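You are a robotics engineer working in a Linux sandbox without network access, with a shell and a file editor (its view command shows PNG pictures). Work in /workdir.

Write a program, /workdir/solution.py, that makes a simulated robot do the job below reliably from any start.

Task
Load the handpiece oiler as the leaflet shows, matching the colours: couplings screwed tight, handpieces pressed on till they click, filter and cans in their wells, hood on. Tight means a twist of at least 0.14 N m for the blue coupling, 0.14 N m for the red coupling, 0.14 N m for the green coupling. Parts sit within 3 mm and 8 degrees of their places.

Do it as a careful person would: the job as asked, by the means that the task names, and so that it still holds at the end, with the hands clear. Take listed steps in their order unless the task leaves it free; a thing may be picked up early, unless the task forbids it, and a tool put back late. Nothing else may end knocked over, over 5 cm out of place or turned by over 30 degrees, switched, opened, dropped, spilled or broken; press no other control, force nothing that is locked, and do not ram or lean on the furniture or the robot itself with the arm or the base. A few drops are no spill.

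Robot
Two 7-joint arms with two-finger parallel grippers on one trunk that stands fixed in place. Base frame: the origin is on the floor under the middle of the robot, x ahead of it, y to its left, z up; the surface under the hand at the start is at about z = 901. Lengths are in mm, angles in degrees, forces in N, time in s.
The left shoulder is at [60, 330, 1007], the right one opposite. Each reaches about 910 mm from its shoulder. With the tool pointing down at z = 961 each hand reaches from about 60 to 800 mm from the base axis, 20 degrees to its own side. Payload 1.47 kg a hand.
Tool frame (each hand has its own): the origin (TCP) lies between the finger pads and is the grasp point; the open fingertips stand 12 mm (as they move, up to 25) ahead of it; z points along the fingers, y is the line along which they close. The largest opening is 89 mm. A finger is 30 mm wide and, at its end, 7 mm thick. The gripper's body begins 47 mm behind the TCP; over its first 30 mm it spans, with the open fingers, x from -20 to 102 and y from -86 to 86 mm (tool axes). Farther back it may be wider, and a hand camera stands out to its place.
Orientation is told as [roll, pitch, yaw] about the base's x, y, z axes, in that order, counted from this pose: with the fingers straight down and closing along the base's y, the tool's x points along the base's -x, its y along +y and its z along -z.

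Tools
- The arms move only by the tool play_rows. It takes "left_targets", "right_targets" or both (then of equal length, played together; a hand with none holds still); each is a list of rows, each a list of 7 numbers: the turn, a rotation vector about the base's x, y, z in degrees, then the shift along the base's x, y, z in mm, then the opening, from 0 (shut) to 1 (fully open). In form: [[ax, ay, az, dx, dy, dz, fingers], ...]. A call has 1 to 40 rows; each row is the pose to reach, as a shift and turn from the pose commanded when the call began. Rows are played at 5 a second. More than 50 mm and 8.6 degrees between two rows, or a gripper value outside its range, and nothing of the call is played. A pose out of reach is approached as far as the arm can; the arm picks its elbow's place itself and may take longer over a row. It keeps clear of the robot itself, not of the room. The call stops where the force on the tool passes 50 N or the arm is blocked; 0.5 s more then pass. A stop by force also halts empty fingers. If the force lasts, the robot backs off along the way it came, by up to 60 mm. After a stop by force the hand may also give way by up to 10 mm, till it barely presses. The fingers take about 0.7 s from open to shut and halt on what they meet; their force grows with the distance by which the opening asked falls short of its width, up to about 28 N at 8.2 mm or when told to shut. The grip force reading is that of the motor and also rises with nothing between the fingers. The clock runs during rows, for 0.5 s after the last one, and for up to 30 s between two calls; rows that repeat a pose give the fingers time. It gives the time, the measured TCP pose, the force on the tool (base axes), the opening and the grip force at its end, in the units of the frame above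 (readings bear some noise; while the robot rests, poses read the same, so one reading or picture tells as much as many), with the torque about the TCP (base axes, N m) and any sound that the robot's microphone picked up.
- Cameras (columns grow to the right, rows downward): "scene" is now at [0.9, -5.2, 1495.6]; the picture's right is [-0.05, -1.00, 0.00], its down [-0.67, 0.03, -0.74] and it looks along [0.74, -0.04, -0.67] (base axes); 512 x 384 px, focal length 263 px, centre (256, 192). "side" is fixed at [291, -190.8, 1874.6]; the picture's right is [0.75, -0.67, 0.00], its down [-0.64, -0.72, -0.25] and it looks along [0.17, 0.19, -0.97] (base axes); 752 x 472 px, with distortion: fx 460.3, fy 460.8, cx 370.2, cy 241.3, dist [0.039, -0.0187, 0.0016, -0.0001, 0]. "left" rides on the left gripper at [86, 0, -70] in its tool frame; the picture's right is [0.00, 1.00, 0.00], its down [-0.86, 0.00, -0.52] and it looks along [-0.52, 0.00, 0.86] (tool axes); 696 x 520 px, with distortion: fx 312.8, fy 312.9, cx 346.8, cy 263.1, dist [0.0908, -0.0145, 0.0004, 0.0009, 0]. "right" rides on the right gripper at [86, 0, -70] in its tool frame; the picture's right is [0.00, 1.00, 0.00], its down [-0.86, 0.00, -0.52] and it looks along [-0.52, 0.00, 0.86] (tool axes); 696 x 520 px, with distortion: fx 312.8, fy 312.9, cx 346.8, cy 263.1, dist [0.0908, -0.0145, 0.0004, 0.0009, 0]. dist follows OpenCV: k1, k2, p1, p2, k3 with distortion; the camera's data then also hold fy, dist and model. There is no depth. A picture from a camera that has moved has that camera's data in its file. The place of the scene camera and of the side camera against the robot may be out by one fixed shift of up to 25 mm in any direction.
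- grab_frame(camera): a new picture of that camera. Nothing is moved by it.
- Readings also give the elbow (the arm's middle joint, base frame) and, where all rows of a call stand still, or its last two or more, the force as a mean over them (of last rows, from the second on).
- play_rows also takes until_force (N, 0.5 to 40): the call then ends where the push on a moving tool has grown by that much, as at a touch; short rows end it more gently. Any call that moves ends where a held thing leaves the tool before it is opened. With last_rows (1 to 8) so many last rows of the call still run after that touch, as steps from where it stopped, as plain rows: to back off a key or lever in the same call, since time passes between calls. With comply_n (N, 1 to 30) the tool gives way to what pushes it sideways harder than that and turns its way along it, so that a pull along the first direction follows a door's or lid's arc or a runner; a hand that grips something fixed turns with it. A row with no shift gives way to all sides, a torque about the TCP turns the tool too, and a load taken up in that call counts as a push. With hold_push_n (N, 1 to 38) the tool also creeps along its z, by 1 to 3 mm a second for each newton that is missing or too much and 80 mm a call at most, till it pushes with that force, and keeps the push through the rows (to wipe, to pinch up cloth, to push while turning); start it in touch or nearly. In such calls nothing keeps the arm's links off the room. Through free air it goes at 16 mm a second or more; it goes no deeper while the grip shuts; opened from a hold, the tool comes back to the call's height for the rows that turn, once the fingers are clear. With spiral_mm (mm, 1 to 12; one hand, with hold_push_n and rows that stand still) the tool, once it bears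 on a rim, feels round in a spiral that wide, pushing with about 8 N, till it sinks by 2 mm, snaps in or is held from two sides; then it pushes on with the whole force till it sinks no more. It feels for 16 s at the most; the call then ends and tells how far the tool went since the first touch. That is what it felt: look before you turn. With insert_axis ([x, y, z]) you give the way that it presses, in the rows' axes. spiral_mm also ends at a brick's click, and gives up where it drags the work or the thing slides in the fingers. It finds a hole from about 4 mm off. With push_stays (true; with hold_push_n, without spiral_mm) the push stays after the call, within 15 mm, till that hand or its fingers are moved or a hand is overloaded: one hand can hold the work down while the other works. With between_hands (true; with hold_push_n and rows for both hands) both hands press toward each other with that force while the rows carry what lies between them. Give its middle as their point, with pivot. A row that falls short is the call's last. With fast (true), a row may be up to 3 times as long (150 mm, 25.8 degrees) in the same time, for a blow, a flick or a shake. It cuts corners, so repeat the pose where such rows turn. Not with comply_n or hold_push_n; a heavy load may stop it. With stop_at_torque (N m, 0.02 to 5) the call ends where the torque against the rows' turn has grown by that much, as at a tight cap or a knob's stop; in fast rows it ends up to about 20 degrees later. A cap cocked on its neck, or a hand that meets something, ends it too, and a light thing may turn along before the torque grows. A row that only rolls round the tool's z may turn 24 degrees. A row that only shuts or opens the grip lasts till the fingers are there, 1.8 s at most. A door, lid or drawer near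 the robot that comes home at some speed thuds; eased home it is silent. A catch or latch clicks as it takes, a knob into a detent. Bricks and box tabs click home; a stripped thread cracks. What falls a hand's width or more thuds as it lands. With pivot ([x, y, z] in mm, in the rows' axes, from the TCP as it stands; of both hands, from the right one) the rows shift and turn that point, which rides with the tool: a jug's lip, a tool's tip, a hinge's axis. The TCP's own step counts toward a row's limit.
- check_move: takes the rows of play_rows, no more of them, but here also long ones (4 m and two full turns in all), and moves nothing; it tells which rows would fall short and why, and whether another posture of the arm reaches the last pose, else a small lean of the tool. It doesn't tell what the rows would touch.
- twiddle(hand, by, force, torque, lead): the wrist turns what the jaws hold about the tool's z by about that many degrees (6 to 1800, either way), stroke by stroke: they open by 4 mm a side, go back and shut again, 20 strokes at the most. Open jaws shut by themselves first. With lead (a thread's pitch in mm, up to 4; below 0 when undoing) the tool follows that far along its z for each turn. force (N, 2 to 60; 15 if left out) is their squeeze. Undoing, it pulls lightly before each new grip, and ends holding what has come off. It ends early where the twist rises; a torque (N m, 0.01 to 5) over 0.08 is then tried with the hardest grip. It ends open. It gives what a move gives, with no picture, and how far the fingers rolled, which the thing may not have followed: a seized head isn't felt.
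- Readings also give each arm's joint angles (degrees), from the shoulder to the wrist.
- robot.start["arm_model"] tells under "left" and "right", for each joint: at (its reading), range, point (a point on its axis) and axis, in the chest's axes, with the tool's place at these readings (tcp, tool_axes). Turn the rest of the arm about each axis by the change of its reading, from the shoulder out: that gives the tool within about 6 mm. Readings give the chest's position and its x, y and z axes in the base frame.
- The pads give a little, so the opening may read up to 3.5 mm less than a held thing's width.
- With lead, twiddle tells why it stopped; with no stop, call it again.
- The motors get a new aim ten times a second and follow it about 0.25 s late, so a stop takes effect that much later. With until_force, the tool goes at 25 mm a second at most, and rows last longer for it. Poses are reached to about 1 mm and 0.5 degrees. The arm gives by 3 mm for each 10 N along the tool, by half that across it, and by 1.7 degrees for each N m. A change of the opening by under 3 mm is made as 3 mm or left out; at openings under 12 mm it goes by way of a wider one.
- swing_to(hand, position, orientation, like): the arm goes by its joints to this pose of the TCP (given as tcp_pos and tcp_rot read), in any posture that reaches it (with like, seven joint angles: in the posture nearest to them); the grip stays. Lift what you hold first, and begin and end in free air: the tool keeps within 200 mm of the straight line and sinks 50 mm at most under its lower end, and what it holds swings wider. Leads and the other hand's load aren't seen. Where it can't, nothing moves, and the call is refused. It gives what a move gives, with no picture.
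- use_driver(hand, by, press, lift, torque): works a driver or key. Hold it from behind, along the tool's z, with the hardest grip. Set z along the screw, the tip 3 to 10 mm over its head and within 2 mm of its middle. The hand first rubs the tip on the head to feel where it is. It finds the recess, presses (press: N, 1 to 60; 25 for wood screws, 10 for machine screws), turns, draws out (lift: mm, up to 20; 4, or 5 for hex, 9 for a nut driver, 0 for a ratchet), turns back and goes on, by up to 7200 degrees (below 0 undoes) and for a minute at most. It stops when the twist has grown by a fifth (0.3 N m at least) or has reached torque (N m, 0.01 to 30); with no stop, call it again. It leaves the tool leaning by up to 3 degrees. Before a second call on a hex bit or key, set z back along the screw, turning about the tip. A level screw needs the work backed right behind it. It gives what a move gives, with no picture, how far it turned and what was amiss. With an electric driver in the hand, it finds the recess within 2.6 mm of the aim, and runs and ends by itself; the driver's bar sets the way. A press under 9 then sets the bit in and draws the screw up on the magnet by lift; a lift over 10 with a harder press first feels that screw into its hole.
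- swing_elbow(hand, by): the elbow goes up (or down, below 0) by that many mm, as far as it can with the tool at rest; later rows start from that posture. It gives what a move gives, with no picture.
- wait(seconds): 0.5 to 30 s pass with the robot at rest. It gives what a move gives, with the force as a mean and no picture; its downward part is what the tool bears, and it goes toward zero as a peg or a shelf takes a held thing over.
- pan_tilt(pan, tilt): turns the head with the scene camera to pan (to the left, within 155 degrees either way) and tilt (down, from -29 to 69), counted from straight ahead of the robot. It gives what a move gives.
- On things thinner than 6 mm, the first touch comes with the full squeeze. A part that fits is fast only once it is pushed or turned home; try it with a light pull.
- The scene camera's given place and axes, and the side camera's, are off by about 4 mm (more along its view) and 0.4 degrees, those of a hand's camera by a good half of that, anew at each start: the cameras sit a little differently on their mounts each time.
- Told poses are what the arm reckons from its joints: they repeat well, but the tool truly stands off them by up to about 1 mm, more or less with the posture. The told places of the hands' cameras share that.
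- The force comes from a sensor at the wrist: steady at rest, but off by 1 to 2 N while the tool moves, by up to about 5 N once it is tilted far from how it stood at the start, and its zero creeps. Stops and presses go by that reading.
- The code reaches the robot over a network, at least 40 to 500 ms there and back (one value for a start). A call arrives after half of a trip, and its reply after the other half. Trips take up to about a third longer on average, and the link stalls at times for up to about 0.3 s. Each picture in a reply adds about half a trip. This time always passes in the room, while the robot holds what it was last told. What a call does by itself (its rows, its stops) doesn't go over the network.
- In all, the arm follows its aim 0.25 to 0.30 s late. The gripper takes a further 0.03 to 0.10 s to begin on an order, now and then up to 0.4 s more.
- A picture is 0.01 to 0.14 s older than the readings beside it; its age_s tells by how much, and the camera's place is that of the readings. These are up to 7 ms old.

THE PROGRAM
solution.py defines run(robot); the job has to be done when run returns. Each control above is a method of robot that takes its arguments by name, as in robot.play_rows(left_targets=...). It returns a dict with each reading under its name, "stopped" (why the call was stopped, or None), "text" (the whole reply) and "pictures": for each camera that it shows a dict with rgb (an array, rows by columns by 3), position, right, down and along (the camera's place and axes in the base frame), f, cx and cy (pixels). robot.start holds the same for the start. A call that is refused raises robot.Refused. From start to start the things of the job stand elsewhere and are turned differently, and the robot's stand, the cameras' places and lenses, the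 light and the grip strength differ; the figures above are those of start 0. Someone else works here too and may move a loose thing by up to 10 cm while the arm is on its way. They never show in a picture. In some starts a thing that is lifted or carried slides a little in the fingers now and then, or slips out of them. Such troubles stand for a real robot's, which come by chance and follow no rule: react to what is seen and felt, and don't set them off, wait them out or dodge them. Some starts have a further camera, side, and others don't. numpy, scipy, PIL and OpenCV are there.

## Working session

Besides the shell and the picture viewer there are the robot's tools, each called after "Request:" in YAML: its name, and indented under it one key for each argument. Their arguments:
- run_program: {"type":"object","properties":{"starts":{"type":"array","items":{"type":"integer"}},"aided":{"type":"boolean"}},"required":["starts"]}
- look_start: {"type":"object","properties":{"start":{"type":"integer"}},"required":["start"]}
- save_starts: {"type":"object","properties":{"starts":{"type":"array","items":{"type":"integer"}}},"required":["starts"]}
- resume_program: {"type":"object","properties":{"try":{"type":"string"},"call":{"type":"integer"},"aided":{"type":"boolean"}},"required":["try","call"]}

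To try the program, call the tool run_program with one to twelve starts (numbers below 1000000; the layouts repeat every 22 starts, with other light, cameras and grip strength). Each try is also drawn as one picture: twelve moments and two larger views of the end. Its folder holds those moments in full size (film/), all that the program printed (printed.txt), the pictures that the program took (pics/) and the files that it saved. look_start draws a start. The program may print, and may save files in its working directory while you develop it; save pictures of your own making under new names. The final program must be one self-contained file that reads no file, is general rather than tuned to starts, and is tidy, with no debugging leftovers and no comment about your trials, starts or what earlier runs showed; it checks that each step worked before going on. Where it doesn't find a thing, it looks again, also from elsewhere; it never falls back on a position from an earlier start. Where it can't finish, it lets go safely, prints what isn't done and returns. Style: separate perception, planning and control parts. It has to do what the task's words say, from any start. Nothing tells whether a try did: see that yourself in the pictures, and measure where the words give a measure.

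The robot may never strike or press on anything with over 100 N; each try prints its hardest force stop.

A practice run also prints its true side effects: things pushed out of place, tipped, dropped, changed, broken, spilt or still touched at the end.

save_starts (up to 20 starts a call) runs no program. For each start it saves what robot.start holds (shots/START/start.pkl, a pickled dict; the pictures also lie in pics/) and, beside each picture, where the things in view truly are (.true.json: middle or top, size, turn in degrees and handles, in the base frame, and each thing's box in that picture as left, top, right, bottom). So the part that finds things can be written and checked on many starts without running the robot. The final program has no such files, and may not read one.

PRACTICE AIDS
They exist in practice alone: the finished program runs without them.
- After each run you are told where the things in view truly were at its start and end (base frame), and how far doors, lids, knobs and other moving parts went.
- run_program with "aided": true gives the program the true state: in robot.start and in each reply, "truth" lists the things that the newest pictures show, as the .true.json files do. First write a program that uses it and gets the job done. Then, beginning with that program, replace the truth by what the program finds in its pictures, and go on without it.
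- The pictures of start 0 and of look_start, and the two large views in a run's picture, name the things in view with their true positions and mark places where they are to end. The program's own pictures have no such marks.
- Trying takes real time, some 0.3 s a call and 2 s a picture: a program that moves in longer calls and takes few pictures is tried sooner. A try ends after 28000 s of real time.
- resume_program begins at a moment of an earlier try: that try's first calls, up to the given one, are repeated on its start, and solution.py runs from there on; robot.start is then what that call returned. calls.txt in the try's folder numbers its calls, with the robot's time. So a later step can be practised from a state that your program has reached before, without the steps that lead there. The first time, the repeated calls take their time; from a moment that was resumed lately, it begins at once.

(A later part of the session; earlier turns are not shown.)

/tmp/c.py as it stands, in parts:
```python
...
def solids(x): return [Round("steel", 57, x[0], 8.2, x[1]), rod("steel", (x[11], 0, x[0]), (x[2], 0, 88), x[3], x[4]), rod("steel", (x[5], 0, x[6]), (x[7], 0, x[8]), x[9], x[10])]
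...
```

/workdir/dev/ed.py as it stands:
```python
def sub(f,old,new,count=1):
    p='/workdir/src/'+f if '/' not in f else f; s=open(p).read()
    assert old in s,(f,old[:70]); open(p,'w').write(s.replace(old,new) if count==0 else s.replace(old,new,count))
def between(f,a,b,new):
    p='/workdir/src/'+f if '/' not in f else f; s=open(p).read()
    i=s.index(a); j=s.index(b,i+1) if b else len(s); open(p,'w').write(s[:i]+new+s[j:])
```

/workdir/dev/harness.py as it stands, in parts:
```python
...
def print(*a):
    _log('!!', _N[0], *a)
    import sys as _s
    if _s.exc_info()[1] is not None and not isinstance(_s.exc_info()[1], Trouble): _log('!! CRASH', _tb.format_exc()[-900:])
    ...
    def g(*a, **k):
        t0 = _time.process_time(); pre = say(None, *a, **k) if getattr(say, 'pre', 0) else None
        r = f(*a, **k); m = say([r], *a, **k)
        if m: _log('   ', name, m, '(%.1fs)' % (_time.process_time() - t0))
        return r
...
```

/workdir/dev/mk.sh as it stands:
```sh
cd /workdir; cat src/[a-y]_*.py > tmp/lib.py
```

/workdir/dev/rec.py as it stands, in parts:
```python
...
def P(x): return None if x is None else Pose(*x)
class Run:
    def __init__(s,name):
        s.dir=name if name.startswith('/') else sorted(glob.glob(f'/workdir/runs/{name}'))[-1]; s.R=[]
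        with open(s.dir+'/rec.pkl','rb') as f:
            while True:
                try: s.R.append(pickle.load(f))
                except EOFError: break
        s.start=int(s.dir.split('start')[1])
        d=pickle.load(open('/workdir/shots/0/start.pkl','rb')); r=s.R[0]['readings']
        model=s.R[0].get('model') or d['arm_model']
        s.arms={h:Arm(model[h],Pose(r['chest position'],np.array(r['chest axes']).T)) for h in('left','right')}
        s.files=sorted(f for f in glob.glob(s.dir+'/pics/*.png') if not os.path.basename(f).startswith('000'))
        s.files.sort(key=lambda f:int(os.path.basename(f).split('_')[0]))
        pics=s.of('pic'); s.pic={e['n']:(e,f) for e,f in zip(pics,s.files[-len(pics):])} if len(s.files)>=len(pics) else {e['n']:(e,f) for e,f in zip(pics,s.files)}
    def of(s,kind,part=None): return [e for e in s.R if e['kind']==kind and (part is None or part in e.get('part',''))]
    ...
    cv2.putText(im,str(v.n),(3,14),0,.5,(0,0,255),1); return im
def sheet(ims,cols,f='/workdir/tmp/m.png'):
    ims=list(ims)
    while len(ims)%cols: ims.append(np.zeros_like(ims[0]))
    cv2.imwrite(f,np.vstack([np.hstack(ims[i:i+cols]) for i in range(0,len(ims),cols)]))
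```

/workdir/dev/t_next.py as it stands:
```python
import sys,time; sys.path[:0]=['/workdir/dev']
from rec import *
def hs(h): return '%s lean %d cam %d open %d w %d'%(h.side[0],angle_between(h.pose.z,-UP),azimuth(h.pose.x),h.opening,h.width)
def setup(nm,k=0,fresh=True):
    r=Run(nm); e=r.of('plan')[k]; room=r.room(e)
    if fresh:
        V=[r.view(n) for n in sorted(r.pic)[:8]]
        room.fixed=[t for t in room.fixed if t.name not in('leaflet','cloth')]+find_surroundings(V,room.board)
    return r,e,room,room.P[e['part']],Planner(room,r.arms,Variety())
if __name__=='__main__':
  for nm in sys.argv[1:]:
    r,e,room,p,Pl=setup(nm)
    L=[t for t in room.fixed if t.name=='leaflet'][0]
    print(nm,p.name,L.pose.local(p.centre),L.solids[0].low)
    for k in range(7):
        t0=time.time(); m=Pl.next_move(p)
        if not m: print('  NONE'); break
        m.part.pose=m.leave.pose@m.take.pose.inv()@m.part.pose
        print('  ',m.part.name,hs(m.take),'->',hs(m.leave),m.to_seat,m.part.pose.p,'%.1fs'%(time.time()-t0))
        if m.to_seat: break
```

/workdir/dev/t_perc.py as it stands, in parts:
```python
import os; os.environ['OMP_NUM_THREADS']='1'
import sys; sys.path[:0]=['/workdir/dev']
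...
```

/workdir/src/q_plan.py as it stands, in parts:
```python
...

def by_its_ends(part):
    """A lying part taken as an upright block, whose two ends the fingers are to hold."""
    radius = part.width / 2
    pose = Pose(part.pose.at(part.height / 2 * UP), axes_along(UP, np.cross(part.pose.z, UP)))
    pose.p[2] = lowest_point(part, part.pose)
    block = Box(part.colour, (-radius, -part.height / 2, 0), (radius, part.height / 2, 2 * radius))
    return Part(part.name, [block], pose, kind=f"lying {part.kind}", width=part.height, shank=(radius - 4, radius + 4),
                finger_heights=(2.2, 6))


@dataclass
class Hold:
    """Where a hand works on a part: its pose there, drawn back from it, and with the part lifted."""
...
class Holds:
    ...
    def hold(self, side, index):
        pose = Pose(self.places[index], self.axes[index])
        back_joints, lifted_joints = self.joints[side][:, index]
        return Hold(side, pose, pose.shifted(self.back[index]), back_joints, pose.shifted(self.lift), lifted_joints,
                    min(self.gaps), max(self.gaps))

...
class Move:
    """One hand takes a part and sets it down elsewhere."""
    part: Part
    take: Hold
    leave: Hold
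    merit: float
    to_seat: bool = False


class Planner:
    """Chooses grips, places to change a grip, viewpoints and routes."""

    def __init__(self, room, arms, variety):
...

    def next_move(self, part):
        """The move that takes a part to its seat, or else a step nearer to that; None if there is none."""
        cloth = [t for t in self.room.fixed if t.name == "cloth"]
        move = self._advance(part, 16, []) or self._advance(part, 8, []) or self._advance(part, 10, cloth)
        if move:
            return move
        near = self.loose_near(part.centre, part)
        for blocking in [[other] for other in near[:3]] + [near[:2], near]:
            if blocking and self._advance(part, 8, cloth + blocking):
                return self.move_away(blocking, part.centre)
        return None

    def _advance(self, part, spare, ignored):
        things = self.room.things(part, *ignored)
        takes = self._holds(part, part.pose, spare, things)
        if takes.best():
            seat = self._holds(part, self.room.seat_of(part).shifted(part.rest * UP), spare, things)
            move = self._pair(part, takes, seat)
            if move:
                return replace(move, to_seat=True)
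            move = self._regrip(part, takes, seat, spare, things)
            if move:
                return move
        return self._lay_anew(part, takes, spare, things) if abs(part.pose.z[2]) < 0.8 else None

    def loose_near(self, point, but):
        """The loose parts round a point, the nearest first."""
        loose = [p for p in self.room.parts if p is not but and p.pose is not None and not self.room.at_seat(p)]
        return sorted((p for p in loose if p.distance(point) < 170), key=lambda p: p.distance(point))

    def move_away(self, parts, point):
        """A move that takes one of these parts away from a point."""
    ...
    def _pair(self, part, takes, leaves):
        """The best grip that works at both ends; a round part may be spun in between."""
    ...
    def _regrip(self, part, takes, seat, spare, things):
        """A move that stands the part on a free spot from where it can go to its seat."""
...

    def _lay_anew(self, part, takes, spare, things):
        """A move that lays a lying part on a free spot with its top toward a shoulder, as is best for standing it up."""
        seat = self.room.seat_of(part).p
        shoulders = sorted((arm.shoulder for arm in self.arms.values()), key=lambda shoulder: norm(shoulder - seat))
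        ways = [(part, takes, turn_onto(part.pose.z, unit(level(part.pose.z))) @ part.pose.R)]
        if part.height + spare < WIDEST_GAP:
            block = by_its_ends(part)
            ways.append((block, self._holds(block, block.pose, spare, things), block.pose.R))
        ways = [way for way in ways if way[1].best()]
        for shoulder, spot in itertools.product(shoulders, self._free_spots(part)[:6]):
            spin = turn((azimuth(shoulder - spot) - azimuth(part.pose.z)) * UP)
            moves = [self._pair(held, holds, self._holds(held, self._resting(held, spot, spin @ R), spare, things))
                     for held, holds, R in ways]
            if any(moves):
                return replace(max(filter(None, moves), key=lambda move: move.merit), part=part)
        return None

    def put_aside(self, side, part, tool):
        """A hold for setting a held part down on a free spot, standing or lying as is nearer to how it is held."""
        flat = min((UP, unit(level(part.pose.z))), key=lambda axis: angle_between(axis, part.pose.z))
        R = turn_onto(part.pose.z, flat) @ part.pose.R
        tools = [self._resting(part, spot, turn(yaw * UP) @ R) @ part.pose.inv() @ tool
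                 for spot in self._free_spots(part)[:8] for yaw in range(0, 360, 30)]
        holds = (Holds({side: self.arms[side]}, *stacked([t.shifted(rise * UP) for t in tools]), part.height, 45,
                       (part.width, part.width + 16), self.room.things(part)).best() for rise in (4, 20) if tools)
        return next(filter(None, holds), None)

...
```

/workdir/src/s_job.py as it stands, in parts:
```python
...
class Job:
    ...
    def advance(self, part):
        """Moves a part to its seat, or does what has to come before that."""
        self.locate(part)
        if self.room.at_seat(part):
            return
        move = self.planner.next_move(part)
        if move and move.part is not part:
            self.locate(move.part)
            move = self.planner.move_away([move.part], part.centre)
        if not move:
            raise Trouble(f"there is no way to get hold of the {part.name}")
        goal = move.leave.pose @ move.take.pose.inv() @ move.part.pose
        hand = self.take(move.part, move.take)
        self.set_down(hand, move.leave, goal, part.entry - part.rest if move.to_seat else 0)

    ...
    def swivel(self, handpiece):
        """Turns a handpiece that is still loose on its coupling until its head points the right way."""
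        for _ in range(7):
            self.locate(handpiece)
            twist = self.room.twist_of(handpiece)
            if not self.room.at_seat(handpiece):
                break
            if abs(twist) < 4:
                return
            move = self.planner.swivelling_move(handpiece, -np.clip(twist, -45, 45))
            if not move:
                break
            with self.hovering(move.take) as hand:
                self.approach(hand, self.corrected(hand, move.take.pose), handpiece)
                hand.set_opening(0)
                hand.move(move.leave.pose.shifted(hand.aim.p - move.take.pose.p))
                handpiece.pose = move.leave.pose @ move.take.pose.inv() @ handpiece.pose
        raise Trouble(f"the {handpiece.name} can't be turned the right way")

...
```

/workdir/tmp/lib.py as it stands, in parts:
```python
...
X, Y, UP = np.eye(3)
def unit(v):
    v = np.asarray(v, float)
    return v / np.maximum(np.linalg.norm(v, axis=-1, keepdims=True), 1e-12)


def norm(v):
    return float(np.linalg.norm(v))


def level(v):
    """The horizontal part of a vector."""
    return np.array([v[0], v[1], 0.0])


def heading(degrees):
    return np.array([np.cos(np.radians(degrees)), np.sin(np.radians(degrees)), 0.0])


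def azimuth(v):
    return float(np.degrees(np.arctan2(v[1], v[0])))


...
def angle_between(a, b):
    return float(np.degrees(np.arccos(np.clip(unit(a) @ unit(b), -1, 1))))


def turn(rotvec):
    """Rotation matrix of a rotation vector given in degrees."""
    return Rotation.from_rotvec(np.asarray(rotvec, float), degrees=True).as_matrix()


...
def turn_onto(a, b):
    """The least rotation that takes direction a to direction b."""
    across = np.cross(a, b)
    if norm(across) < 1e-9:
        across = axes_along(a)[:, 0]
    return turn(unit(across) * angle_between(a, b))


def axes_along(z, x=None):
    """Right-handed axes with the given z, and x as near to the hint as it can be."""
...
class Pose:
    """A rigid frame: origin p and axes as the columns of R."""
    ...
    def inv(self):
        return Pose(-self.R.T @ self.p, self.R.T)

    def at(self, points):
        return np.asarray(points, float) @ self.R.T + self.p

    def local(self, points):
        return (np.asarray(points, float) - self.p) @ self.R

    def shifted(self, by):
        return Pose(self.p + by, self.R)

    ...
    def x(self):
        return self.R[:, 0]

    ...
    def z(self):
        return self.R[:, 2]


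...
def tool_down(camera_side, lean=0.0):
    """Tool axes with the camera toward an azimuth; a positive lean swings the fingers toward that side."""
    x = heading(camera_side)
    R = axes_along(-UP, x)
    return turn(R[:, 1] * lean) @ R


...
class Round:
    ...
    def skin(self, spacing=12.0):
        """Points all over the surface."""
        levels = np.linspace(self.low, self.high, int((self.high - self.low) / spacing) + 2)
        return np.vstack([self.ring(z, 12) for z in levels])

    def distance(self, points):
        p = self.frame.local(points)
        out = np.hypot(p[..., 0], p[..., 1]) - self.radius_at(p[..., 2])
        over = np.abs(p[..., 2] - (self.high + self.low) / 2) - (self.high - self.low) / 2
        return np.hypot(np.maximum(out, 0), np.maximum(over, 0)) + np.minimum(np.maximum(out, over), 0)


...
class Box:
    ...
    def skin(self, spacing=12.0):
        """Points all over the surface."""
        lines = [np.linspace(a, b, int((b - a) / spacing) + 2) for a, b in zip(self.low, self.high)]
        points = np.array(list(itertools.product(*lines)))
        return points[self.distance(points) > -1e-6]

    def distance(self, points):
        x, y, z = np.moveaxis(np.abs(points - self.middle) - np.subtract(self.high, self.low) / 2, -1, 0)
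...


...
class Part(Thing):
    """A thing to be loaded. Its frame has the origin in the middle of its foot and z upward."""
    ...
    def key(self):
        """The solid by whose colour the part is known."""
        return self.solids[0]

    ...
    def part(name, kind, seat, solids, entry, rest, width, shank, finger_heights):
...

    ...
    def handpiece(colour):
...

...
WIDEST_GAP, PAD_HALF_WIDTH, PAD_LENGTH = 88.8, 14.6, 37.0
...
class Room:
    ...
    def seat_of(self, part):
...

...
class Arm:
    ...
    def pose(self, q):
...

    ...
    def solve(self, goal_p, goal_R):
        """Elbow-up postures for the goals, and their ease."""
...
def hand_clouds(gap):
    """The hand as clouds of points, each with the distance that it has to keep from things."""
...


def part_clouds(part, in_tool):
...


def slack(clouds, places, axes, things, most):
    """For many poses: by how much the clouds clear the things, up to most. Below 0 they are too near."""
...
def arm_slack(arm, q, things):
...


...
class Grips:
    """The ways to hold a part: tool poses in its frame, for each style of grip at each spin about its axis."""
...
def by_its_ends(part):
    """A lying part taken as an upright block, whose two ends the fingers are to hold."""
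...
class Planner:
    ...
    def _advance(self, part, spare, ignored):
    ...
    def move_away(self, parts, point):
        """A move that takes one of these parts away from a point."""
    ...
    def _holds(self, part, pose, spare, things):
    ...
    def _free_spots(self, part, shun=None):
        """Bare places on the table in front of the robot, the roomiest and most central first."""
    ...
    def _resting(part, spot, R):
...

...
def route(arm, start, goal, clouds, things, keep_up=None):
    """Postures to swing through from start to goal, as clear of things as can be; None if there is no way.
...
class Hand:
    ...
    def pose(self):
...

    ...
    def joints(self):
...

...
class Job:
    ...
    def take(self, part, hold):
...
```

```bash
cd /workdir && cat > tmp/a.py <<'E'
import sys; sys.path[:0]=['/workdir/dev']
from t_next import *
r,e,room,p,Pl=setup('016_start11')
arm=r.arms['right']
for lean in range(0,70,5):
    o=[]
    for cam,l in((0,lean),(180,-lean)):
        q,ease=arm.solve(p.centre,tool_down(cam,l)); o.append((q[0].round(),ease.round(2).tolist()))
    R=turn(-lean*Y)@tool_down(90); q,ease=arm.solve(p.centre,R)
    print(lean,o,ease.round(2).tolist())
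b=by_its_ends(p); g=Grips(b); print(g.shape,g.off_palm.sum())
for spare in (8,):
  for name,things in [('fixed',room.fixed),('all',room.things(p))]+[(t.name,[t]) for t in room.things(p)]:
    H=Pl._holds(b,b.pose,spare,things); ok=np.isfinite(H.merit['right'])
    print(name,(H.room>=0).sum(),ok.sum(),sorted({(round(angle_between(a[:,2],-UP)),round(azimuth(a[:,0]))) for a in H.axes[ok]}))
print([(x.name,round(x.distance(p.centre))) for x in room.parts])
E
python3 tmp/a.py
```

```text
0 [(array([  1.,  90.,   0., -17.,  -0., 103.,   1.]), [-1.0]), (array([   1.,   88.,    0.,  -13.,   -0.,   98., -179.]), [-1.0])] [-1.0]
5 [(array([ 1., 72., -0., 17., -0., 80.,  1.]), [-1.0]), (array([   1.,   77.,   -0.,    8.,   -0.,   84., -179.]), [-1.0])] [-1.0]
10 [(array([ 1., 86., -0., -8., -0., 89.,  1.]), [-1.0]), (array([   1.,   69.,   -0.,   22.,   -0.,   78., -179.]), [-1.0])] [-1.0]
15 [(array([ 1., 74., -0., 14., -0., 76.,  1.]), [-1.0]), (array([   1.,   74.,   -0.,   15.,   -0.,   76., -179.]), [-1.0])] [-1.0]
20 [(array([ 1., 58.,  0., 47., -1., 56.,  1.]), [0.41]), (array([   1.,   57.,    0.,   47.,   -1.,   56., -179.]), [-0.38])] [0.41]
25 [(array([ 1., 51., -0., 60., -1., 44.,  2.]), [0.95]), (array([   1.,   51.,    0.,   60.,   -1.,   44., -178.]), [-0.37])] [0.95]
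30 [(array([ 1., 48.,  0., 69., -1., 33.,  2.]), [1.0]), (array([   1.,   48.,   -0.,   69.,   -1.,   33., -178.]), [-0.36])] [1.0]
35 [(array([ 1., 45.,  0., 76., -2., 24.,  3.]), [1.0]), (array([   1.,   45.,   -0.,   76.,   -2.,   24., -177.]), [-0.34])] [1.0]
40 [(array([ 1., 44., -0., 81., -3., 15.,  4.]), [1.0]), (array([   1.,   44.,   -0.,   81.,   -3.,   15., -176.]), [-0.29])] [1.0]
45 [(array([ 1., 44., -0., 86., -6.,  6.,  6.]), [1.0]), (array([   1.,   44.,    0.,   86.,   -6.,    6., -174.]), [-0.19])] [1.0]
50 [(array([ -1.,  44.,  -0.,  88., -20.,  -2.,  19.]), [0.94]), (array([  -1.,   44.,   -0.,   88.,  -20.,   -2., -160.]), [0.35])] [0.94]
55 [(array([  3.,  45.,  -0.,  91.,  15., -11., -13.]), [0.9]), (array([  3.,  45.,  -0.,  91.,  15., -11., 167.]), [0.07])] [0.9]
60 [(array([  2.,  46.,  -0.,  93.,   6., -19.,  -5.]), [1.0]), (array([  2.,  46.,  -0.,  93.,   6., -19., 175.]), [-0.25])] [1.0]
65 [(array([  2.,  48.,  -0.,  93.,   4., -27.,  -3.]), [1.0]), (array([  2.,  48.,  -0.,  93.,   4., -27., 177.]), [-0.32])] [1.0]
(114, 2) 228
fixed 79 6 [(50, -1), (60, -1)]
all 73 0 []
table 138 27 [(20, -1), (30, -1), (40, -1), (50, -1), (60, -1)]
board 168 27 [(20, -1), (30, -1), (40, -1), (50, -1), (60, -1)]
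oiler 204 45 [(20, -1), (30, -1), (40, -1), (50, -1), (50, 179), (60, -1), (70, -1), (80, -1)]
trunk 204 45 [(20, -1), (30, -1), (40, -1), (50, -1), (50, 179), (60, -1), (70, -1), (80, -1)]
peg 204 45 [(20, -1), (30, -1), (40, -1), (50, -1), (50, 179), (60, -1), (70, -1), (80, -1)]
peg 192 39 [(20, -1), (30, -1), (40, -1), (50, -1), (50, 179), (60, -1), (70, -1)]
peg 162 27 [(20, -1), (30, -1), (40, -1), (50, -1), (60, -1)]
cloth 204 45 [(20, -1), (30, -1), (40, -1), (50, -1), (50, 179), (60, -1), (70, -1), (80, -1)]
cloth 204 45 [(20, -1), (30, -1), (40, -1), (50, -1), (50, 179), (60, -1), (70, -1), (80, -1)]
leaflet 128 13 [(50, -1), (50, 179), (60, -1), (70, -1), (80, -1)]
red coupling 204 45 [(20, -1), (30, -1), (40, -1), (50, -1), (50, 179), (60, -1), (70, -1), (80, -1)]
green coupling 204 45 [(20, -1), (30, -1), (40, -1), (50, -1), (50, 179), (60, -1), (70, -1), (80, -1)]
blue handpiece 204 45 [(20, -1), (30, -1), (40, -1), (50, -1), (50, 179), (60, -1), (70, -1), (80, -1)]
red handpiece 156 15 [(20, -1), (30, -1), (40, -1)]
green handpiece 128 9 [(20, -1), (30, -1)]
mist filter 204 45 [(20, -1), (30, -1), (40, -1), (50, -1), (50, 179), (60, -1), (70, -1), (80, -1)]
cleaner can 204 45 [(20, -1), (30, -1), (40, -1), (50, -1), (50, 179), (60, -1), (70, -1), (80, -1)]
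oil can 204 45 [(20, -1), (30, -1), (40, -1), (50, -1), (50, 179), (60, -1), (70, -1), (80, -1)]
splash hood 204 45 [(20, -1), (30, -1), (40, -1), (50, -1), (50, 179), (60, -1), (70, -1), (80, -1)]
[('blue coupling', -8), ('red coupling', 354), ('green coupling', 455), ('blue handpiece', 180), ('red handpiece', 148), ('green handpiece', 135), ('mist filter', 604), ('cleaner can', 545), ('oil can', 447), ('splash hood', 381)]
```

```bash
cd /workdir && cat > tmp/a.py <<'E'
import sys; sys.path[:0]=['/workdir/dev']
from t_next import *
r,e,room,p,Pl=setup('016_start11')
print(Pl._free_spots(p)[:10])
bl=[room.P['green handpiece'],room.P['red handpiece']]
m=Pl._advance(p,8,bl); print(m and (hs(m.take),hs(m.leave)))
m=Pl.move_away(bl,p.centre); print(m and (hs(m.take),hs(m.leave)))
b=by_its_ends(p); things=room.things(p,*bl)
H=Pl._holds(b,b.pose,8,things); ok=np.isfinite(H.merit['right']); print(np.flatnonzero(ok))
for spot in Pl._free_spots(p)[:6]:
  for sh in ('left','right'):
    spin = turn((azimuth(r.arms[sh].shoulder - spot) - azimuth(p.pose.z)) * UP)
    G=Pl._holds(b,Pl._resting(b,spot,spin@b.pose.R),8,things)
    print(spot,sh,G.room[ok],G.merit['right'][ok],r.arms['right'].solve(G.places[ok][:1],G.axes[ok][:1]))
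L=[t for t in room.fixed if t.name=='leaflet']
H=Pl._holds(b,b.pose,8,[room.table]); ok=np.flatnonzero(np.isfinite(H.merit['right']))
for i in ok:
    print(round(angle_between(H.axes[i][:,2],-UP)),[round(slack([c],H.places[i:i+1],H.axes[i:i+1],L,30)[0]) for c in hand_clouds(b.width+8)], arm_slack(r.arms['right'],H.joints['right'][:,i],L))
E
python3 tmp/a.py
```

```text
[[ 350.   -60.   892.3]
 [ 310.     0.   892.3]
 [ 310.   -60.   892.3]
 [ 390.  -120.   892.3]
 [ 350.  -120.   892.3]
 [ 310.  -120.   892.3]
 [ 350.     0.   892.3]
 [ 350.  -180.   892.3]
 [ 310.    60.   892.3]
 [ 390.   -60.   892.3]]
None
('r lean 19 cam 33 open 31 w 21', 'r lean 19 cam 33 open 31 w 21')
[169 175 181 183 187 189]
[350.  -60.  892.3] left [-8. -8. -8. -8. -8. -8.] [-inf -inf -inf -inf -inf -inf] (array([[  40.6,   34. ,    0. ,   82.4,    3.3,  113.5, -176.1]]), array([-0.3]))
[350.  -60.  892.3] right [0.7 4.5 0.7 0.7 4.5 4.5] [-inf -inf -inf -inf -inf -inf] (array([[ 68.7,   4.7,   0. , 127.4, -44.6,  79.4, 137.2]]), array([1.]))
[310.    0.  892.3] left [-8. -8. -8. -8. -8. -8.] [-inf -inf -inf -inf -inf -inf] (array([[  47.2,   36.8,    0. ,   77.9,    8.5,  114.6, -169.9]]), array([-0.]))
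[310.    0.  892.3] right [-8. -8. -8. -8. -8. -8.] [-inf -inf -inf -inf -inf -inf] (array([[ 77.6,   7.5,   0. , 124. , -45. ,  79.3, 136.2]]), array([1.]))
[310.  -60.  892.3] left [ 0.5  1.2 -8.  -8.  -8.  -8. ] [-inf -inf -inf -inf -inf -inf] (array([[  41.7,   27.4,    0. ,   92.8,    7.3,  109.3, -171.7]]), array([-0.1]))
[310.  -60.  892.3] right [-8. -8. -8. -8. -8. -8.] [-inf -inf -inf -inf -inf -inf] (array([[ 74.7,   0.4,  -0. , 132.5, -43.7,  79.8, 138.7]]), array([1.]))
[ 390.  -120.   892.3] left [0.7 4.5 0.7 0.7 4.5 4.5] [-inf -inf -inf -inf -inf -inf] (array([[ 33.8,  33. ,  -0. ,  84. ,  -2. , 113. , 177.7]]), array([-0.3]))
[ 390.  -120.   892.3] right [0.7 4.5 0.7 0.7 4.5 4.5] [-inf -inf -inf -inf -inf -inf] (array([[ 58.5,   3.9,  -0. , 128.3, -44.4,  79.4, 137.5]]), array([1.]))
[ 350.  -120.   892.3] left [0.7 4.5 0.7 0.7 4.5 4.5] [-inf -inf -inf -inf -inf -inf] (array([[  34.7,   26.3,   -0. ,   94.4,    1.5,  109.3, -178.3]]), array([-0.4]))
[ 350.  -120.   892.3] right [0.7 4.5 0.7 0.7 4.5 4.5] [-inf -inf -inf -inf -inf -inf] (array([[ 64.1,  -1.2,   0. , 134.2, -43.3,  80. , 139.2]]), array([1.]))
[ 310.  -120.   892.3] left [0.7 4.5 0.7 0.7 4.5 4.5] [-inf -inf -inf -inf -inf -inf] (array([[  35.6,   20. ,    0. ,  103.9,    5.2,  105.9, -174.3]]), array([-0.2]))
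[ 310.  -120.   892.3] right [ 0.7  4.5 -8.  -8.  -8.  -8. ] [-inf -inf -inf -inf -inf -inf] (array([[ 70.6,  -6.1,  -0. , 139.5, -41.9,  80.9, 140.7]]), array([1.]))
20 [30, 30, 30, 29, 30, 13, 30, -2, 17, 20, 30, 30, 30, 30, 30] [152.3 141. ]
20 [30, 30, 30, 29, 30, 14, 30, -2, 17, 20, 30, 30, 30, 30, 30] [149.4 138.1]
20 [30, 30, 30, 29, 30, 13, 30, -2, 17, 20, 30, 30, 30, 30, 30] [153.6 142.3]
30 [30, 30, 30, 28, 30, 13, 30, -2, 17, 21, 30, 30, 30, 30, 30] [178.2 162.9]
30 [30, 30, 30, 28, 30, 13, 30, -3, 17, 21, 30, 30, 30, 30, 30] [175.2 159.9]
30 [30, 30, 30, 29, 30, 13, 30, -2, 17, 20, 30, 30, 30, 30, 30] [171.6 156.4]
30 [30, 30, 30, 28, 30, 13, 30, -2, 17, 22, 30, 30, 30, 30, 30] [179.5 164.2]
30 [30, 30, 30, 28, 30, 13, 30, -2, 17, 21, 30, 30, 30, 30, 30] [176.4 161.2]
30 [30, 30, 30, 29, 30, 13, 30, -2, 17, 21, 30, 30, 30, 30, 30] [172.9 157.7]
40 [30, 30, 30, 27, 30, 12, 30, -2, 17, 29, 30, 30, 30, 30, 30] [196.9 177.9]
40 [30, 30, 30, 28, 30, 13, 30, -3, 17, 27, 30, 30, 30, 30, 30] [193.8 174.8]
40 [30, 30, 30, 28, 30, 13, 30, -3, 17, 24, 30, 30, 30, 30, 30] [190.2 171.3]
40 [30, 30, 30, 28, 30, 13, 30, -2, 17, 30, 30, 30, 30, 30, 30] [198.1 179.1]
40 [30, 30, 30, 28, 30, 13, 30, -2, 17, 27, 30, 30, 30, 30, 30] [195.  176.1]
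40 [30, 30, 30, 28, 30, 13, 30, -2, 17, 25, 30, 30, 30, 30, 30] [191.4 172.5]
50 [30, 30, 30, 27, 30, 12, 30, 1, 17, 30, 30, 30, 30, 30, 30] [212.8 190.9]
50 [30, 30, 30, 27, 30, 12, 30, -2, 17, 30, 30, 30, 30, 30, 30] [209.4 187.4]
50 [30, 30, 30, 28, 30, 12, 30, -3, 17, 30, 30, 30, 30, 30, 30] [205.3 183.3]
50 [30, 30, 30, 27, 30, 12, 30, 2, 18, 30, 30, 30, 30, 30, 30] [213.6 191.6]
50 [30, 30, 30, 27, 30, 12, 30, -1, 17, 30, 30, 30, 30, 30, 30] [210.1 188.1]
50 [30, 30, 30, 28, 30, 13, 30, -2, 17, 30, 30, 30, 30, 30, 30] [206.1 184.1]
60 [30, 30, 30, 27, 30, 12, 30, 3, 19, 30, 30, 30, 30, 30, 30] [202.5 176.6]
60 [30, 30, 30, 27, 30, 12, 30, 0, 18, 30, 30, 30, 30, 30, 30] [199.3 173.4]
60 [30, 30, 30, 27, 30, 12, 30, -3, 17, 30, 30, 30, 30, 30, 30] [195.6 169.7]
60 [30, 30, 30, 27, 30, 12, 30, 5, 20, 30, 30, 30, 30, 30, 30] [203.7 177.8]
60 [30, 30, 30, 27, 30, 12, 30, 2, 18, 30, 30, 30, 30, 30, 30] [200.5 174.6]
60 [30, 30, 30, 27, 30, 12, 30, -2, 17, 30, 30, 30, 30, 30, 30] [196.7 170.9]
```

```bash
cd /workdir && ls shots | tr '\n' ' ' && cat > tmp/a.py <<'E'
import sys; sys.path[:0]=['/workdir/dev']
from rec import *
best={}
for d in sorted(glob.glob('/workdir/runs/0*_start*')):
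    if os.path.exists(d+'/rec.pkl'):
        s=int(d.split('start')[1].split('_')[0]); best.setdefault(s%22,[]).append(d)
im=np.full((800,1300,3),255,np.uint8)
def px(p): return (int(650-p[1]*1.3),int(330-p[0]*1.3))
col={'blue':(255,0,0),'red':(0,0,255),'green':(0,160,0),'mist':(160,160,0),'cleaner':(160,0,160),'oil':(0,180,220),'splash':(90,90,90)}
for k in sorted(best):
    r=Run(best[k][-1]); e=r.of('load')[0]; room=r.room(e); T=e['truth']
    print(k,os.path.basename(best[k][-1]),room.oiler.pose.p,round(azimuth(room.oiler.pose.x)),round(room.scale,2),end='; ')
    for p in room.parts:
        t=T.get(p.name)
        if not t: continue
        q=room.oiler.pose.local(t['centre']); c=col[p.name.split()[0]]
        cv2.circle(im,px(q),{'coupling':5,'handpiece':2}.get(p.kind,9),c,-1 if t['tilt']>20 else 1)
        if p.kind=='coupling': cv2.putText(im,str(k),px(q+[5,-5,0]),0,.35,c)
    for t in room.fixed:
        if t.name in('board','cloth'):
            cv2.rectangle(im,px(t.solids[0].low),px(t.solids[0].high),(200,200,200),1)
cv2.imwrite('tmp/m.png',im)
E
python3 tmp/a.py
```

```text
0 1 10 11 12 13 14 15 16 17 18 19 2 20 21 22 23 3 4 44 5 6 7 8 9 0 016_start22 [602.3 -65.5 908.1] -5 0.93; 1 015_start1 [596.7 -20.  900.5] 3 0.94; 2 016_start2 [610.1  69.8 899.3] 3 0.96; 3 016_start3 [591.3  35.1 914.6] 1 1.07; 4 014_start4 [659.2 -83.6 905. ] -2 0.97; 5 016_start27 [602.6  20.2 915.8] -1 1.04; 6 015_start6 [599.6   1.1 913.9] -7 1.03; 7 014_start7 [643.6 -67.2 906.5] -2 0.99; 8 016_start30 [636.1  52.9 902.1] -5 0.96; 9 015_start9 [ 645.  -114.5  912.9] -14 1.05; 10 016_start10 [615.   77.8 905.1] 9 0.99; 11 016_start11 [628.  -77.6 900. ] 8 1.06; 12 015_start12 [639.7 -39.2 901.2] -5 0.96; 13 014_start13 [ 650.7 -109.4  918.1] -10 0.99; 14 016_start14 [662.5 -94.7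 909.6] -8 1.0; 15 016_start15 [592.2 165.5 907.1] 6 0.97; 16 015_start16 [598.5  10.5 915.1] 3 1.03; 17 016_start17 [598.6   7.8 906.2] -3 1.0; 18 015_start18 [648.4 -20.1 913.1] -12 1.0; 19 016_start19 [ 633.1 -185.3  912.4] -10 0.98; 20 015_start20 [616.8  60.7 904. ] 5 1.05; 21 016_start21 [641.3  64.6 898.7] 7 1.0; 
```

View /workdir/tmp/m.png

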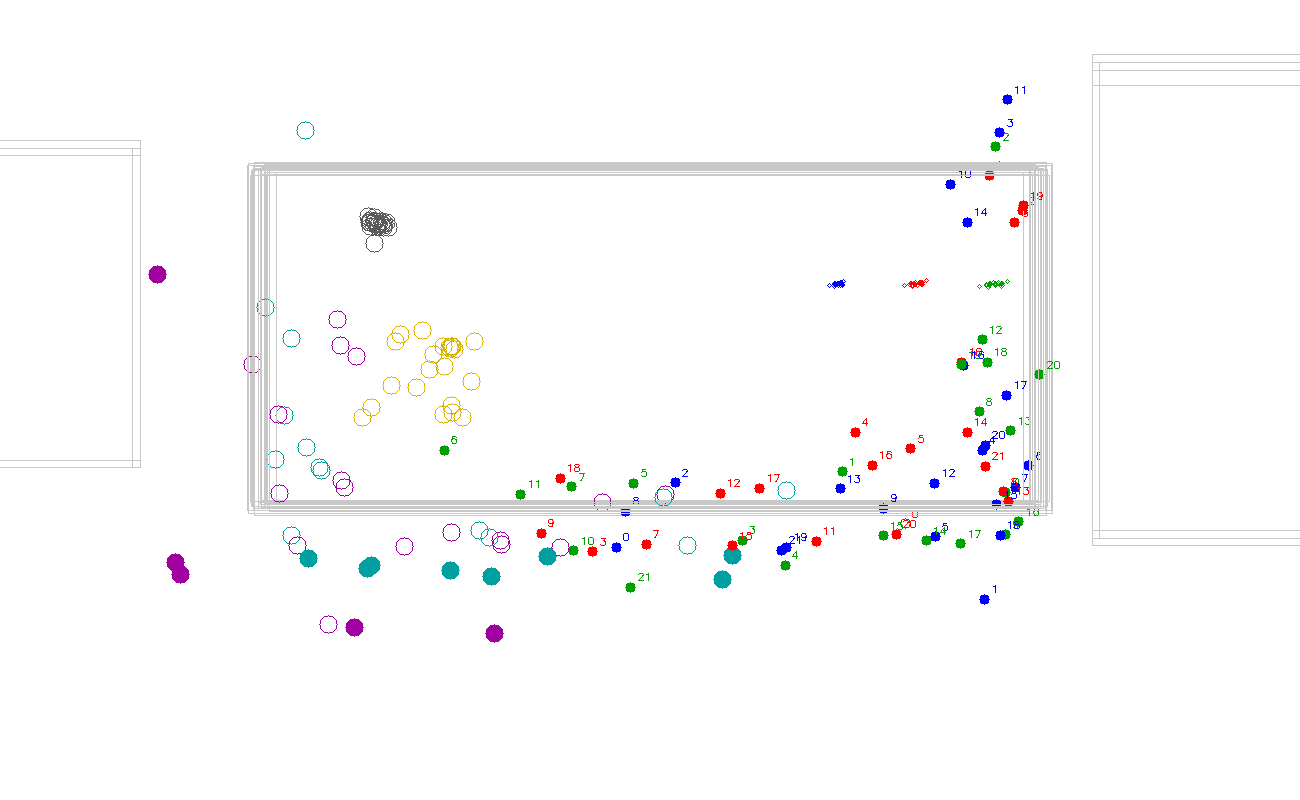

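```bash
cd /workdir && cat > tmp/e.py <<'E'
import sys; sys.path[:0]=['/workdir/dev']
from ed import *
between('q_plan.py','    def next_move(self, part):','    def loose_near','''    def next_move(self, part):
        """The move that takes a part to its seat, or else a step nearer to that; None if there is none."""
        things = self.room.things(part)
        brushing = [replace(t, margin=-9) if t.name == "leaflet" else t for t in things if t.name != "cloth"]
        move = self._advance(part, 16, things) or self._advance(part, 8, things) or self._advance(part, 9, brushing)
        if move:
            return move
        near = self.loose_near(part.centre, part)
        for blocking in [[other] for other in near[:3]] + [near[:2], near]:
            if blocking and self._advance(part, 9, [t for t in brushing if t not in blocking]):
                return self.move_away(blocking, part.centre)
        return None

    def _advance(self, part, spare, things):
        takes = self._holds(part, part.pose, spare, things)
        if takes.best():
            seat = self._holds(part, self.room.seat_of(part).shifted(part.rest * UP), spare, things)
            move = self._pair(part, takes, seat)
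            if move:
                return replace(move, to_seat=True)
            move = self._regrip(part, takes, seat, spare, things)
            if move:
                return move
        if abs(part.pose.z[2]) > 0.8:
            return None
        move = self._lay_anew(part, part, spare, things)
        if not move and part.height + spare < WIDEST_GAP:
            move = self._lay_anew(part, by_its_ends(part), spare, things)
        return move

''')
between('q_plan.py','    def _lay_anew(','    def put_aside','''    def _lay_anew(self, part, held, spare, things):
        """A move that lays a lying part on a free spot, best with its top toward a shoulder, to stand it up from there.

        held is the part as the fingers are to take it.
        """
        takes = self._holds(held, held.pose, spare, things)
        seat = self.room.seat_of(part).p
        shoulders = sorted((arm.shoulder for arm in self.arms.values()), key=lambda shoulder: norm(shoulder - seat))
        flat = turn_onto(part.pose.z, unit(level(part.pose.z))) @ held.pose.R
        spots = self._free_spots(part)[:6] if takes.best() else []
        for askew, shoulder, spot in itertools.product((0, 60, -60, 120, -120), shoulders, spots):
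            spin = turn((azimuth(shoulder - spot) + askew - azimuth(part.pose.z)) * UP)
            move = self._pair(held, takes, self._holds(held, self._resting(held, spot, spin @ flat), spare, things))
            if move:
                return replace(move, part=part)
        return None

''')
sub('q_plan.py','p.distance(point) < 170','p.distance(point) < 220')
between('q_plan.py','def by_its_ends','@dataclass\nclass Hold','''def by_its_ends(part):
    """A lying part taken as an upright block, whose two ends the fingers are to hold."""
    radius = part.width / 2
    across = unit(np.cross(part.pose.z, UP))
    R = axes_along(np.cross(across, part.pose.z), across)
    pose = Pose(part.pose.at(part.height / 2 * UP) - radius * R[:, 2], R)
    block = Box(part.colour, (-radius, -part.height / 2, 0), (radius, part.height / 2, 2 * radius))
    return Part(part.name, [block], pose, kind=f"lying {part.kind}", width=part.height, shank=(radius - 4, radius + 4),
                finger_heights=(2.2, 6))


''')
E
python3 tmp/e.py && sh dev/mk.sh && python3 dev/t_next.py 016_start3 016_start11; grep -h "next_move\|find .*coupling.*tilt [1-9][0-9]" runs/016_start15/log.txt runs/016_start2/log.txt | cut -c1-170 | head -30
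```

```text
016_start3 blue coupling [  -1.7 -260.4   13.9] (0, np.float64(-240.0), 0)
   blue coupling r lean 10 cam -146 open 46 w 37 -> r lean 10 cam 37 open 46 w 37 False [321.3 -14.9 920.7] 1.0s
   blue coupling r lean 9 cam 127 open 43 w 27 -> r lean 80 cam 1 open 43 w 27 True [549.5  96.3 966.4] 1.3s
016_start11 blue coupling [  40.3 -262.8   29.1] (0, np.float64(-196.0), 0)
   blue coupling r lean 20 cam -1 open 46 w 37 -> r lean 19 cam -47 open 46 w 37 False [363.6 -47.4 905.9] 2.0s
   blue coupling l lean 9 cam -137 open 43 w 27 -> l lean 80 cam 23 open 43 w 27 True [579.5 -22.3 951.3] 1.2s
    find blue coupling foot [ 471.3 -113.7  911.9] tilt 90.0 az -1 yaw 179.5 | TRUE(27) err [ 1.4  0.2 -0.1] tilt 90 yaw 0 (0.5s)
    find red coupling foot [447.   75.  916.9] tilt 112.5 az 139 yaw 138.9 | TRUE(27) err [1.2 0.4 0.4] tilt 115 yaw -29 (0.6s)
    find green coupling foot [452.9 -12.9 911.9] tilt 90.0 az -84 yaw 96.5 | TRUE(27) err [ 0.8  0.2 -0.1] tilt 90 yaw 7 (0.7s)
    find blue coupling foot [ 470.1 -113.5  911.9] tilt 90.0 az -1 yaw -0.9 | TRUE(33) err [ 0.2  0.2 -0.1] tilt 90 yaw 0 (0.3s)
    next_move blue coupling: r lean 0 cam 0 open 41 -> r lean 0 cam 127 open 41 seat False merit 2.1 (6.4s)
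    find blue coupling foot [317.6 -17.7 911.9] tilt 90.0 az 129 yaw -50.6 | TRUE(52) err [ 0.8 -0.5 -1.1] tilt 88 yaw 120 (0.3s)
    next_move blue coupling: r lean 9 cam 129 open 41 -> r lean 80 cam 21 open 41 seat True merit 1.3 (1.0s)
    find red coupling foot [444.8  75.4 917.4] tilt 113.7 az 139 yaw 139.0 | TRUE(129) err [-1.   0.7  0.6] tilt 115 yaw -29 (0.3s)
    next_move red coupling: l lean 0 cam -130 open 50 -> l lean 0 cam -142 open 50 seat False merit 2.2 (6.5s)
    find red coupling foot [450.7  74.2 911.9] tilt 90.0 az 140 yaw -40.2 | TRUE(166) err [ 1.7 -0.8 -1.1] tilt 85 yaw -44 (0.6s)
    find green coupling foot [452.9 -12.9 911.9] tilt 90.0 az -83 yaw 97.2 | TRUE(166) err [ 1.   0.2 -0.1] tilt 90 yaw 7 (0.7s)
    find red coupling foot [448.1  74.7 911.9] tilt 90.0 az 139 yaw -40.7 | TRUE(173) err [-0.8 -0.2 -1.1] tilt 85 yaw -44 (0.3s)
    next_move red coupling: r lean 19 cam 139 open 41 -> r lean 70 cam 51 open 41 seat True merit 1.3 (1.2s)
    find green coupling foot [451.9 -12.8 911.9] tilt 90.0 az -83 yaw -83.1 | TRUE(258) err [-0.   0.3 -0.1] tilt 90 yaw 7 (0.3s)
    next_move green coupling: r lean 0 cam -173 open 50 -> r lean 0 cam 45 open 50 seat False merit 2.3 (6.6s)
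    find green coupling foot [403.7 -10.5 911.9] tilt 90.0 az 135 yaw -44.9 | TRUE(277) err [ 0.6 -0.4 -0.1] tilt 90 yaw 135 (0.3s)
    next_move green coupling: r lean 9 cam 135 open 41 -> r lean 80 cam 81 open 41 seat True merit 1.3 (1.3s)
    next_move blue handpiece: l lean 9 cam -21 open 35 -> l lean 9 cam 6 open 35 seat True merit 2.1 (1.6s)
    next_move red handpiece: l lean 9 cam -70 open 35 -> l lean 9 cam -68 open 35 seat True merit 1.9 (1.2s)
    next_move green handpiece: r lean 9 cam 58 open 35 -> r lean 9 cam 36 open 35 seat True merit 1.9 (1.6s)
    next_move mist filter: l lean 20 cam -173 open 45 -> l lean 70 cam -75 open 45 seat False merit 1.7 (6.3s)
    next_move mist filter: l lean 0 cam -44 open 45 -> l lean 0 cam -8 open 45 seat True merit 2.6 (2.6s)
    next_move cleaner can: l lean 40 cam 105 open 59 -> l lean 50 cam -98 open 59 seat True merit 2.0 (2.0s)
    next_move oil can: l lean 0 cam -14 open 59 -> l lean 0 cam -8 open 59 seat True merit 2.6 (2.4s)
    next_move splash hood: l lean 9 cam 6 open 61 -> l lean 9 cam 6 open 61 seat True merit 2.4 (0.4s)
    find blue coupling foot [489.3  27.1 911.6] tilt 90.0 az 72 yaw -107.5 | TRUE(27) err [ 0.4 -0.8 -0.4] tilt 90 yaw 163 (0.7s)
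    find red coupling foot [ 704.9 -224.3  911.6] tilt 90.0 az 49 yaw 48.7 | TRUE(27) err [-0.9 -0.6 -0.4] tilt 90 yaw 140 (0.7s)
    find green coupling foot [ 759.7 -172.1  903.9] tilt 90.0 az -76 yaw 104.2 | TRUE(27) err [-1.1 -0.4 -0.1] tilt 90 yaw 17 (0.7s)
    find blue coupling foot [488.6  28.2 911.6] tilt 90.0 az 73 yaw -107.4 | TRUE(35) err [-0.3  0.3 -0.4] tilt 90 yaw 163 (0.3s)
    next_move blue coupling: l lean 0 cam -17 open 49 -> l lean 0 cam 44 open 49 seat False merit 2.3 (5.8s)
```

```bash
cd /workdir && cat > dev/t_mc.py <<'E'
import os; os.environ['OMP_NUM_THREADS']='1'
import sys,time; sys.path[:0]=['/workdir/dev']
from t_next import *
from multiprocessing import Pool
N=['016_start22','015_start1','016_start2','016_start3','014_start4','016_start27','015_start6','014_start7','016_start30','015_start9','016_start10','016_start11','015_start12','014_start13','016_start14','016_start15','015_start16','016_start17','015_start18','016_start19','015_start20','016_start21']
def one(k):
    r,e,room,p,Pl=setup(N[k]); out=[]; P0={x:x.pose for x in room.parts}
    for j in range(int(sys.argv[1]),int(sys.argv[2])):
        g=np.random.default_rng(100*k+j)
        for x in room.parts: x.pose=P0[x]
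        while True:
            l=[g.uniform(-70,180),g.uniform(-295,-230),0]; az=g.uniform(0,360); c=room.oiler.pose.at(l)
            if room.board.distance(c)>0: c[2]=room.table.pose.p[2]
            R=axes_along(heading(az),UP); p.pose=Pose(c+p.key.radius*UP-R@p.key.middle,R)
            if min(t.distance(p.pose.at(np.vstack([s.skin(4) for s in p.solids]))).min()-(0 if t.name in('table','board') else 6) for t in room.things(p))>-.3: break
        o='%d/%d %s az %d:'%(k,j,np.round(l[:2]),az); t0=time.time(); n=0
        for n in range(6):
            m=Pl.next_move(p)
            if not m: o+=' NONE'; break
            arm=r.arms[m.take.side]; out_=1 if m.take.side=='left' else -1
            q0=arm.solve([400,200*out_,1170],tool_down(0,30))[0][0]
            if not route(arm,q0,m.take.back_joints,hand_clouds(round(m.take.opening)),room.things()): o+=' NOROUTE1'
            m.part.pose=m.leave.pose@m.take.pose.inv()@m.part.pose
            if not route(arm,m.take.lifted_joints,m.leave.lifted_joints,hand_clouds(round(m.take.width))+part_clouds(m.part,m.leave.pose.inv()@m.part.pose),room.things(m.part)): o+=' NOROUTE2'
            o+=' [%s%s]'%(m.part.name[0]+'h ' if m.part is not p else '',hs(m.take).replace('lean ','').replace('cam ','').replace('open ',''))
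            if m.to_seat: break
        out.append((n>2 or 'NO' in o,o+' %.0fs'%(time.time()-t0)))
    return out
if __name__=='__main__':
    with Pool(2) as pool:
        for out in pool.imap(one,[int(a) for a in sys.argv[3:]] or range(22)):
            for bad,o in out:
                if bad or len(sys.argv)>3: print(o,flush=True)
E
time python3 dev/t_mc.py 0 4
```

```text
2/0 [  92. -252.] az 10: NONE 6s
2/1 [  78. -251.] az 187: NONE 7s
3/2 [  69. -283.] az 88: NOROUTE2 [r 9 -1 53 w 37] [r 9 127 43 w 27] 5s
5/3 [  59. -236.] az 54: [gh r 9 26 30 w 20] NOROUTE2 [r 9 -35 52 w 36] [r 9 126 42 w 26] 9s
6/2 [  -2. -237.] az 296: [rh r 9 68 30 w 20] [r 0 -63 42 w 26] [l 0 -47 42 w 26] [l 0 -47 42 w 26] [l 0 -47 42 w 26] [l 0 -47 42 w 26] 43s
8/2 [ 179. -268.] az 34: NONE 3s
15/3 [ 161. -253.] az 80: [gh r 0 46 29 w 19] [rh r 9 29 29 w 19] [r 39 -9 43 w 34] [l 0 -40 41 w 25] [l 0 -40 41 w 25] [l 0 -40 41 w 25] 30s
18/3 [  -1. -285.] az 229: NONE 2s
real	6m18.566s
user	11m53.203s
sys	0m0.828s
```

```bash
cd /workdir && cat > tmp/e.py <<'E'
import sys; sys.path[:0]=['/workdir/dev']
from ed import *
between('q_plan.py','    def _advance(self','    def loose_near','''    def _advance(self, part, spare, things):
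        takes, seat = (self._holds(part, pose, spare, things)
                       for pose in (part.pose, self.room.seat_of(part).shifted(part.rest * UP)))
        move = self._pair(part, takes, seat)
        if move:
            return replace(move, to_seat=True)
        move = takes.best() and self._regrip(part, takes, seat, spare, things)
        if not move and abs(part.pose.z[2]) < 0.8:
            move = self._lay_anew(part, part, seat, spare, things)
            if not move and part.height + spare < WIDEST_GAP:
                move = self._lay_anew(part, by_its_ends(part), seat, spare, things)
        return move

''')
between('q_plan.py','    def _lay_anew(','    def put_aside','''    def _lay_anew(self, part, held, seat, spare, things):
        """A move that lays a lying part on a free spot, if can be so that it can go to its seat from there.

        held is the part as the fingers are to take it.
        """
        takes = self._holds(held, held.pose, spare, things)
        shoulders = sorted((arm.shoulder for arm in self.arms.values()), key=lambda at: norm(at - seat.places[0]))
        flat = turn_onto(part.pose.z, unit(level(part.pose.z))) @ held.pose.R
        moves = []
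        for askew, spot, shoulder in itertools.product((0, 50, -50, 110, -110), self._free_spots(part)[:6], shoulders):
            if not takes.best() or len(moves) > 14:
                break
            spin = turn((azimuth(shoulder - spot) + askew - azimuth(part.pose.z)) * UP)
            move = self._pair(held, takes, self._holds(held, self._resting(held, spot, spin @ flat), spare, things))
            if move:
                moves.append(replace(move, part=part))
                if self._pair(part, self._holds(part, moves[-1].goal, spare, things), seat):
                    return moves[-1]
        return max(moves, key=lambda move: move.merit, default=None)

''')
sub('q_plan.py','''    to_seat: bool = False
''','''    to_seat: bool = False

    @property
    def goal(self):
        return self.leave.pose @ self.take.pose.inv() @ self.part.pose
''')
sub('s_job.py','goal = move.leave.pose @ move.take.pose.inv() @ move.part.pose','goal = move.goal')
sub('s_job.py','handpiece.pose = move.leave.pose @ move.take.pose.inv() @ handpiece.pose','handpiece.pose = move.goal')
E
python3 tmp/e.py && sh dev/mk.sh && cat > tmp/a.py <<'E'
import sys; sys.path[:0]=['/workdir/dev']
from t_next import *
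from t_mc import N
for k,l,az in ((2,(92,-252),10),(2,(78,-251),187),(8,(179,-268),34),(18,(-1,-285),229)):
    r,e,room,p,Pl=setup(N[k]); c=room.oiler.pose.at([*l,0])
    if room.board.distance(c)>0: c[2]=room.table.pose.p[2]
    R=axes_along(heading(az),UP); p.pose=Pose(c+p.key.radius*UP-R@p.key.middle,R)
    print(k,c,[(t.name,round(t.distance(p.centre))) for t in room.things(p) if t.distance(p.centre)<100])
    for b in (p,by_its_ends(p)):
        o=[]
        base=np.isfinite(Pl._holds(b,b.pose,9,[room.table]).merit['right']).sum()
        for name,things in [('fixed',room.fixed)]+[(t.name,[t,room.table]) for t in room.things(p)]:
            n=np.isfinite(Pl._holds(b,b.pose,9,things).merit['right']).sum()
            if n<base: o.append((name,int(n)))
        print('   ',b.kind,base,o)
E
python3 tmp/a.py
```

```text
2 [ 715.5 -176.9  899.3] [('table', 20), ('board', 12), ('peg', 63), ('peg', 53), ('cloth', 88), ('leaflet', 81), ('red coupling', 21), ('green coupling', 33), ('red handpiece', 65), ('green handpiece', 55)]
    coupling 20 [('fixed', 7), ('board', 7), ('red coupling', 0)]
    lying coupling 8 [('fixed', 4), ('cloth', 4), ('green coupling', 0), ('green handpiece', 0)]
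2 [ 701.5 -176.6  899.3] [('table', 20), ('board', 12), ('peg', 52), ('peg', 41), ('cloth', 89), ('leaflet', 89), ('red coupling', 28), ('green coupling', 47), ('red handpiece', 53), ('green handpiece', 42)]
    coupling 162 [('fixed', 37), ('board', 37), ('peg', 157), ('peg', 161), ('cloth', 158), ('leaflet', 159), ('red coupling', 97), ('blue handpiece', 148), ('red handpiece', 28), ('green handpiece', 15)]
    lying coupling 108 [('fixed', 59), ('peg', 91), ('cloth', 71), ('red coupling', 84), ('blue handpiece', 90), ('red handpiece', 78), ('green handpiece', 0)]
8 [ 790.5 -230.   894.4] [('table', 12), ('board', 51), ('cloth', 72), ('leaflet', 56)]
    coupling 0 []
    lying coupling 25 [('fixed', 0), ('board', 22), ('oiler', 22), ('leaflet', 0), ('blue handpiece', 16)]
18 [ 585.8 -298.1  913.1] [('table', 21), ('board', 13), ('peg', 71), ('peg', 25), ('cloth', 55), ('green coupling', 25), ('red handpiece', 73), ('green handpiece', 25)]
    coupling 269 [('fixed', 32), ('board', 78), ('peg', 245), ('cloth', 94), ('green coupling', 28), ('red handpiece', 240), ('green handpiece', 128)]
    lying coupling 122 [('fixed', 93), ('board', 119), ('peg', 111), ('cloth', 106), ('green coupling', 94), ('green handpiece', 0)]
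```

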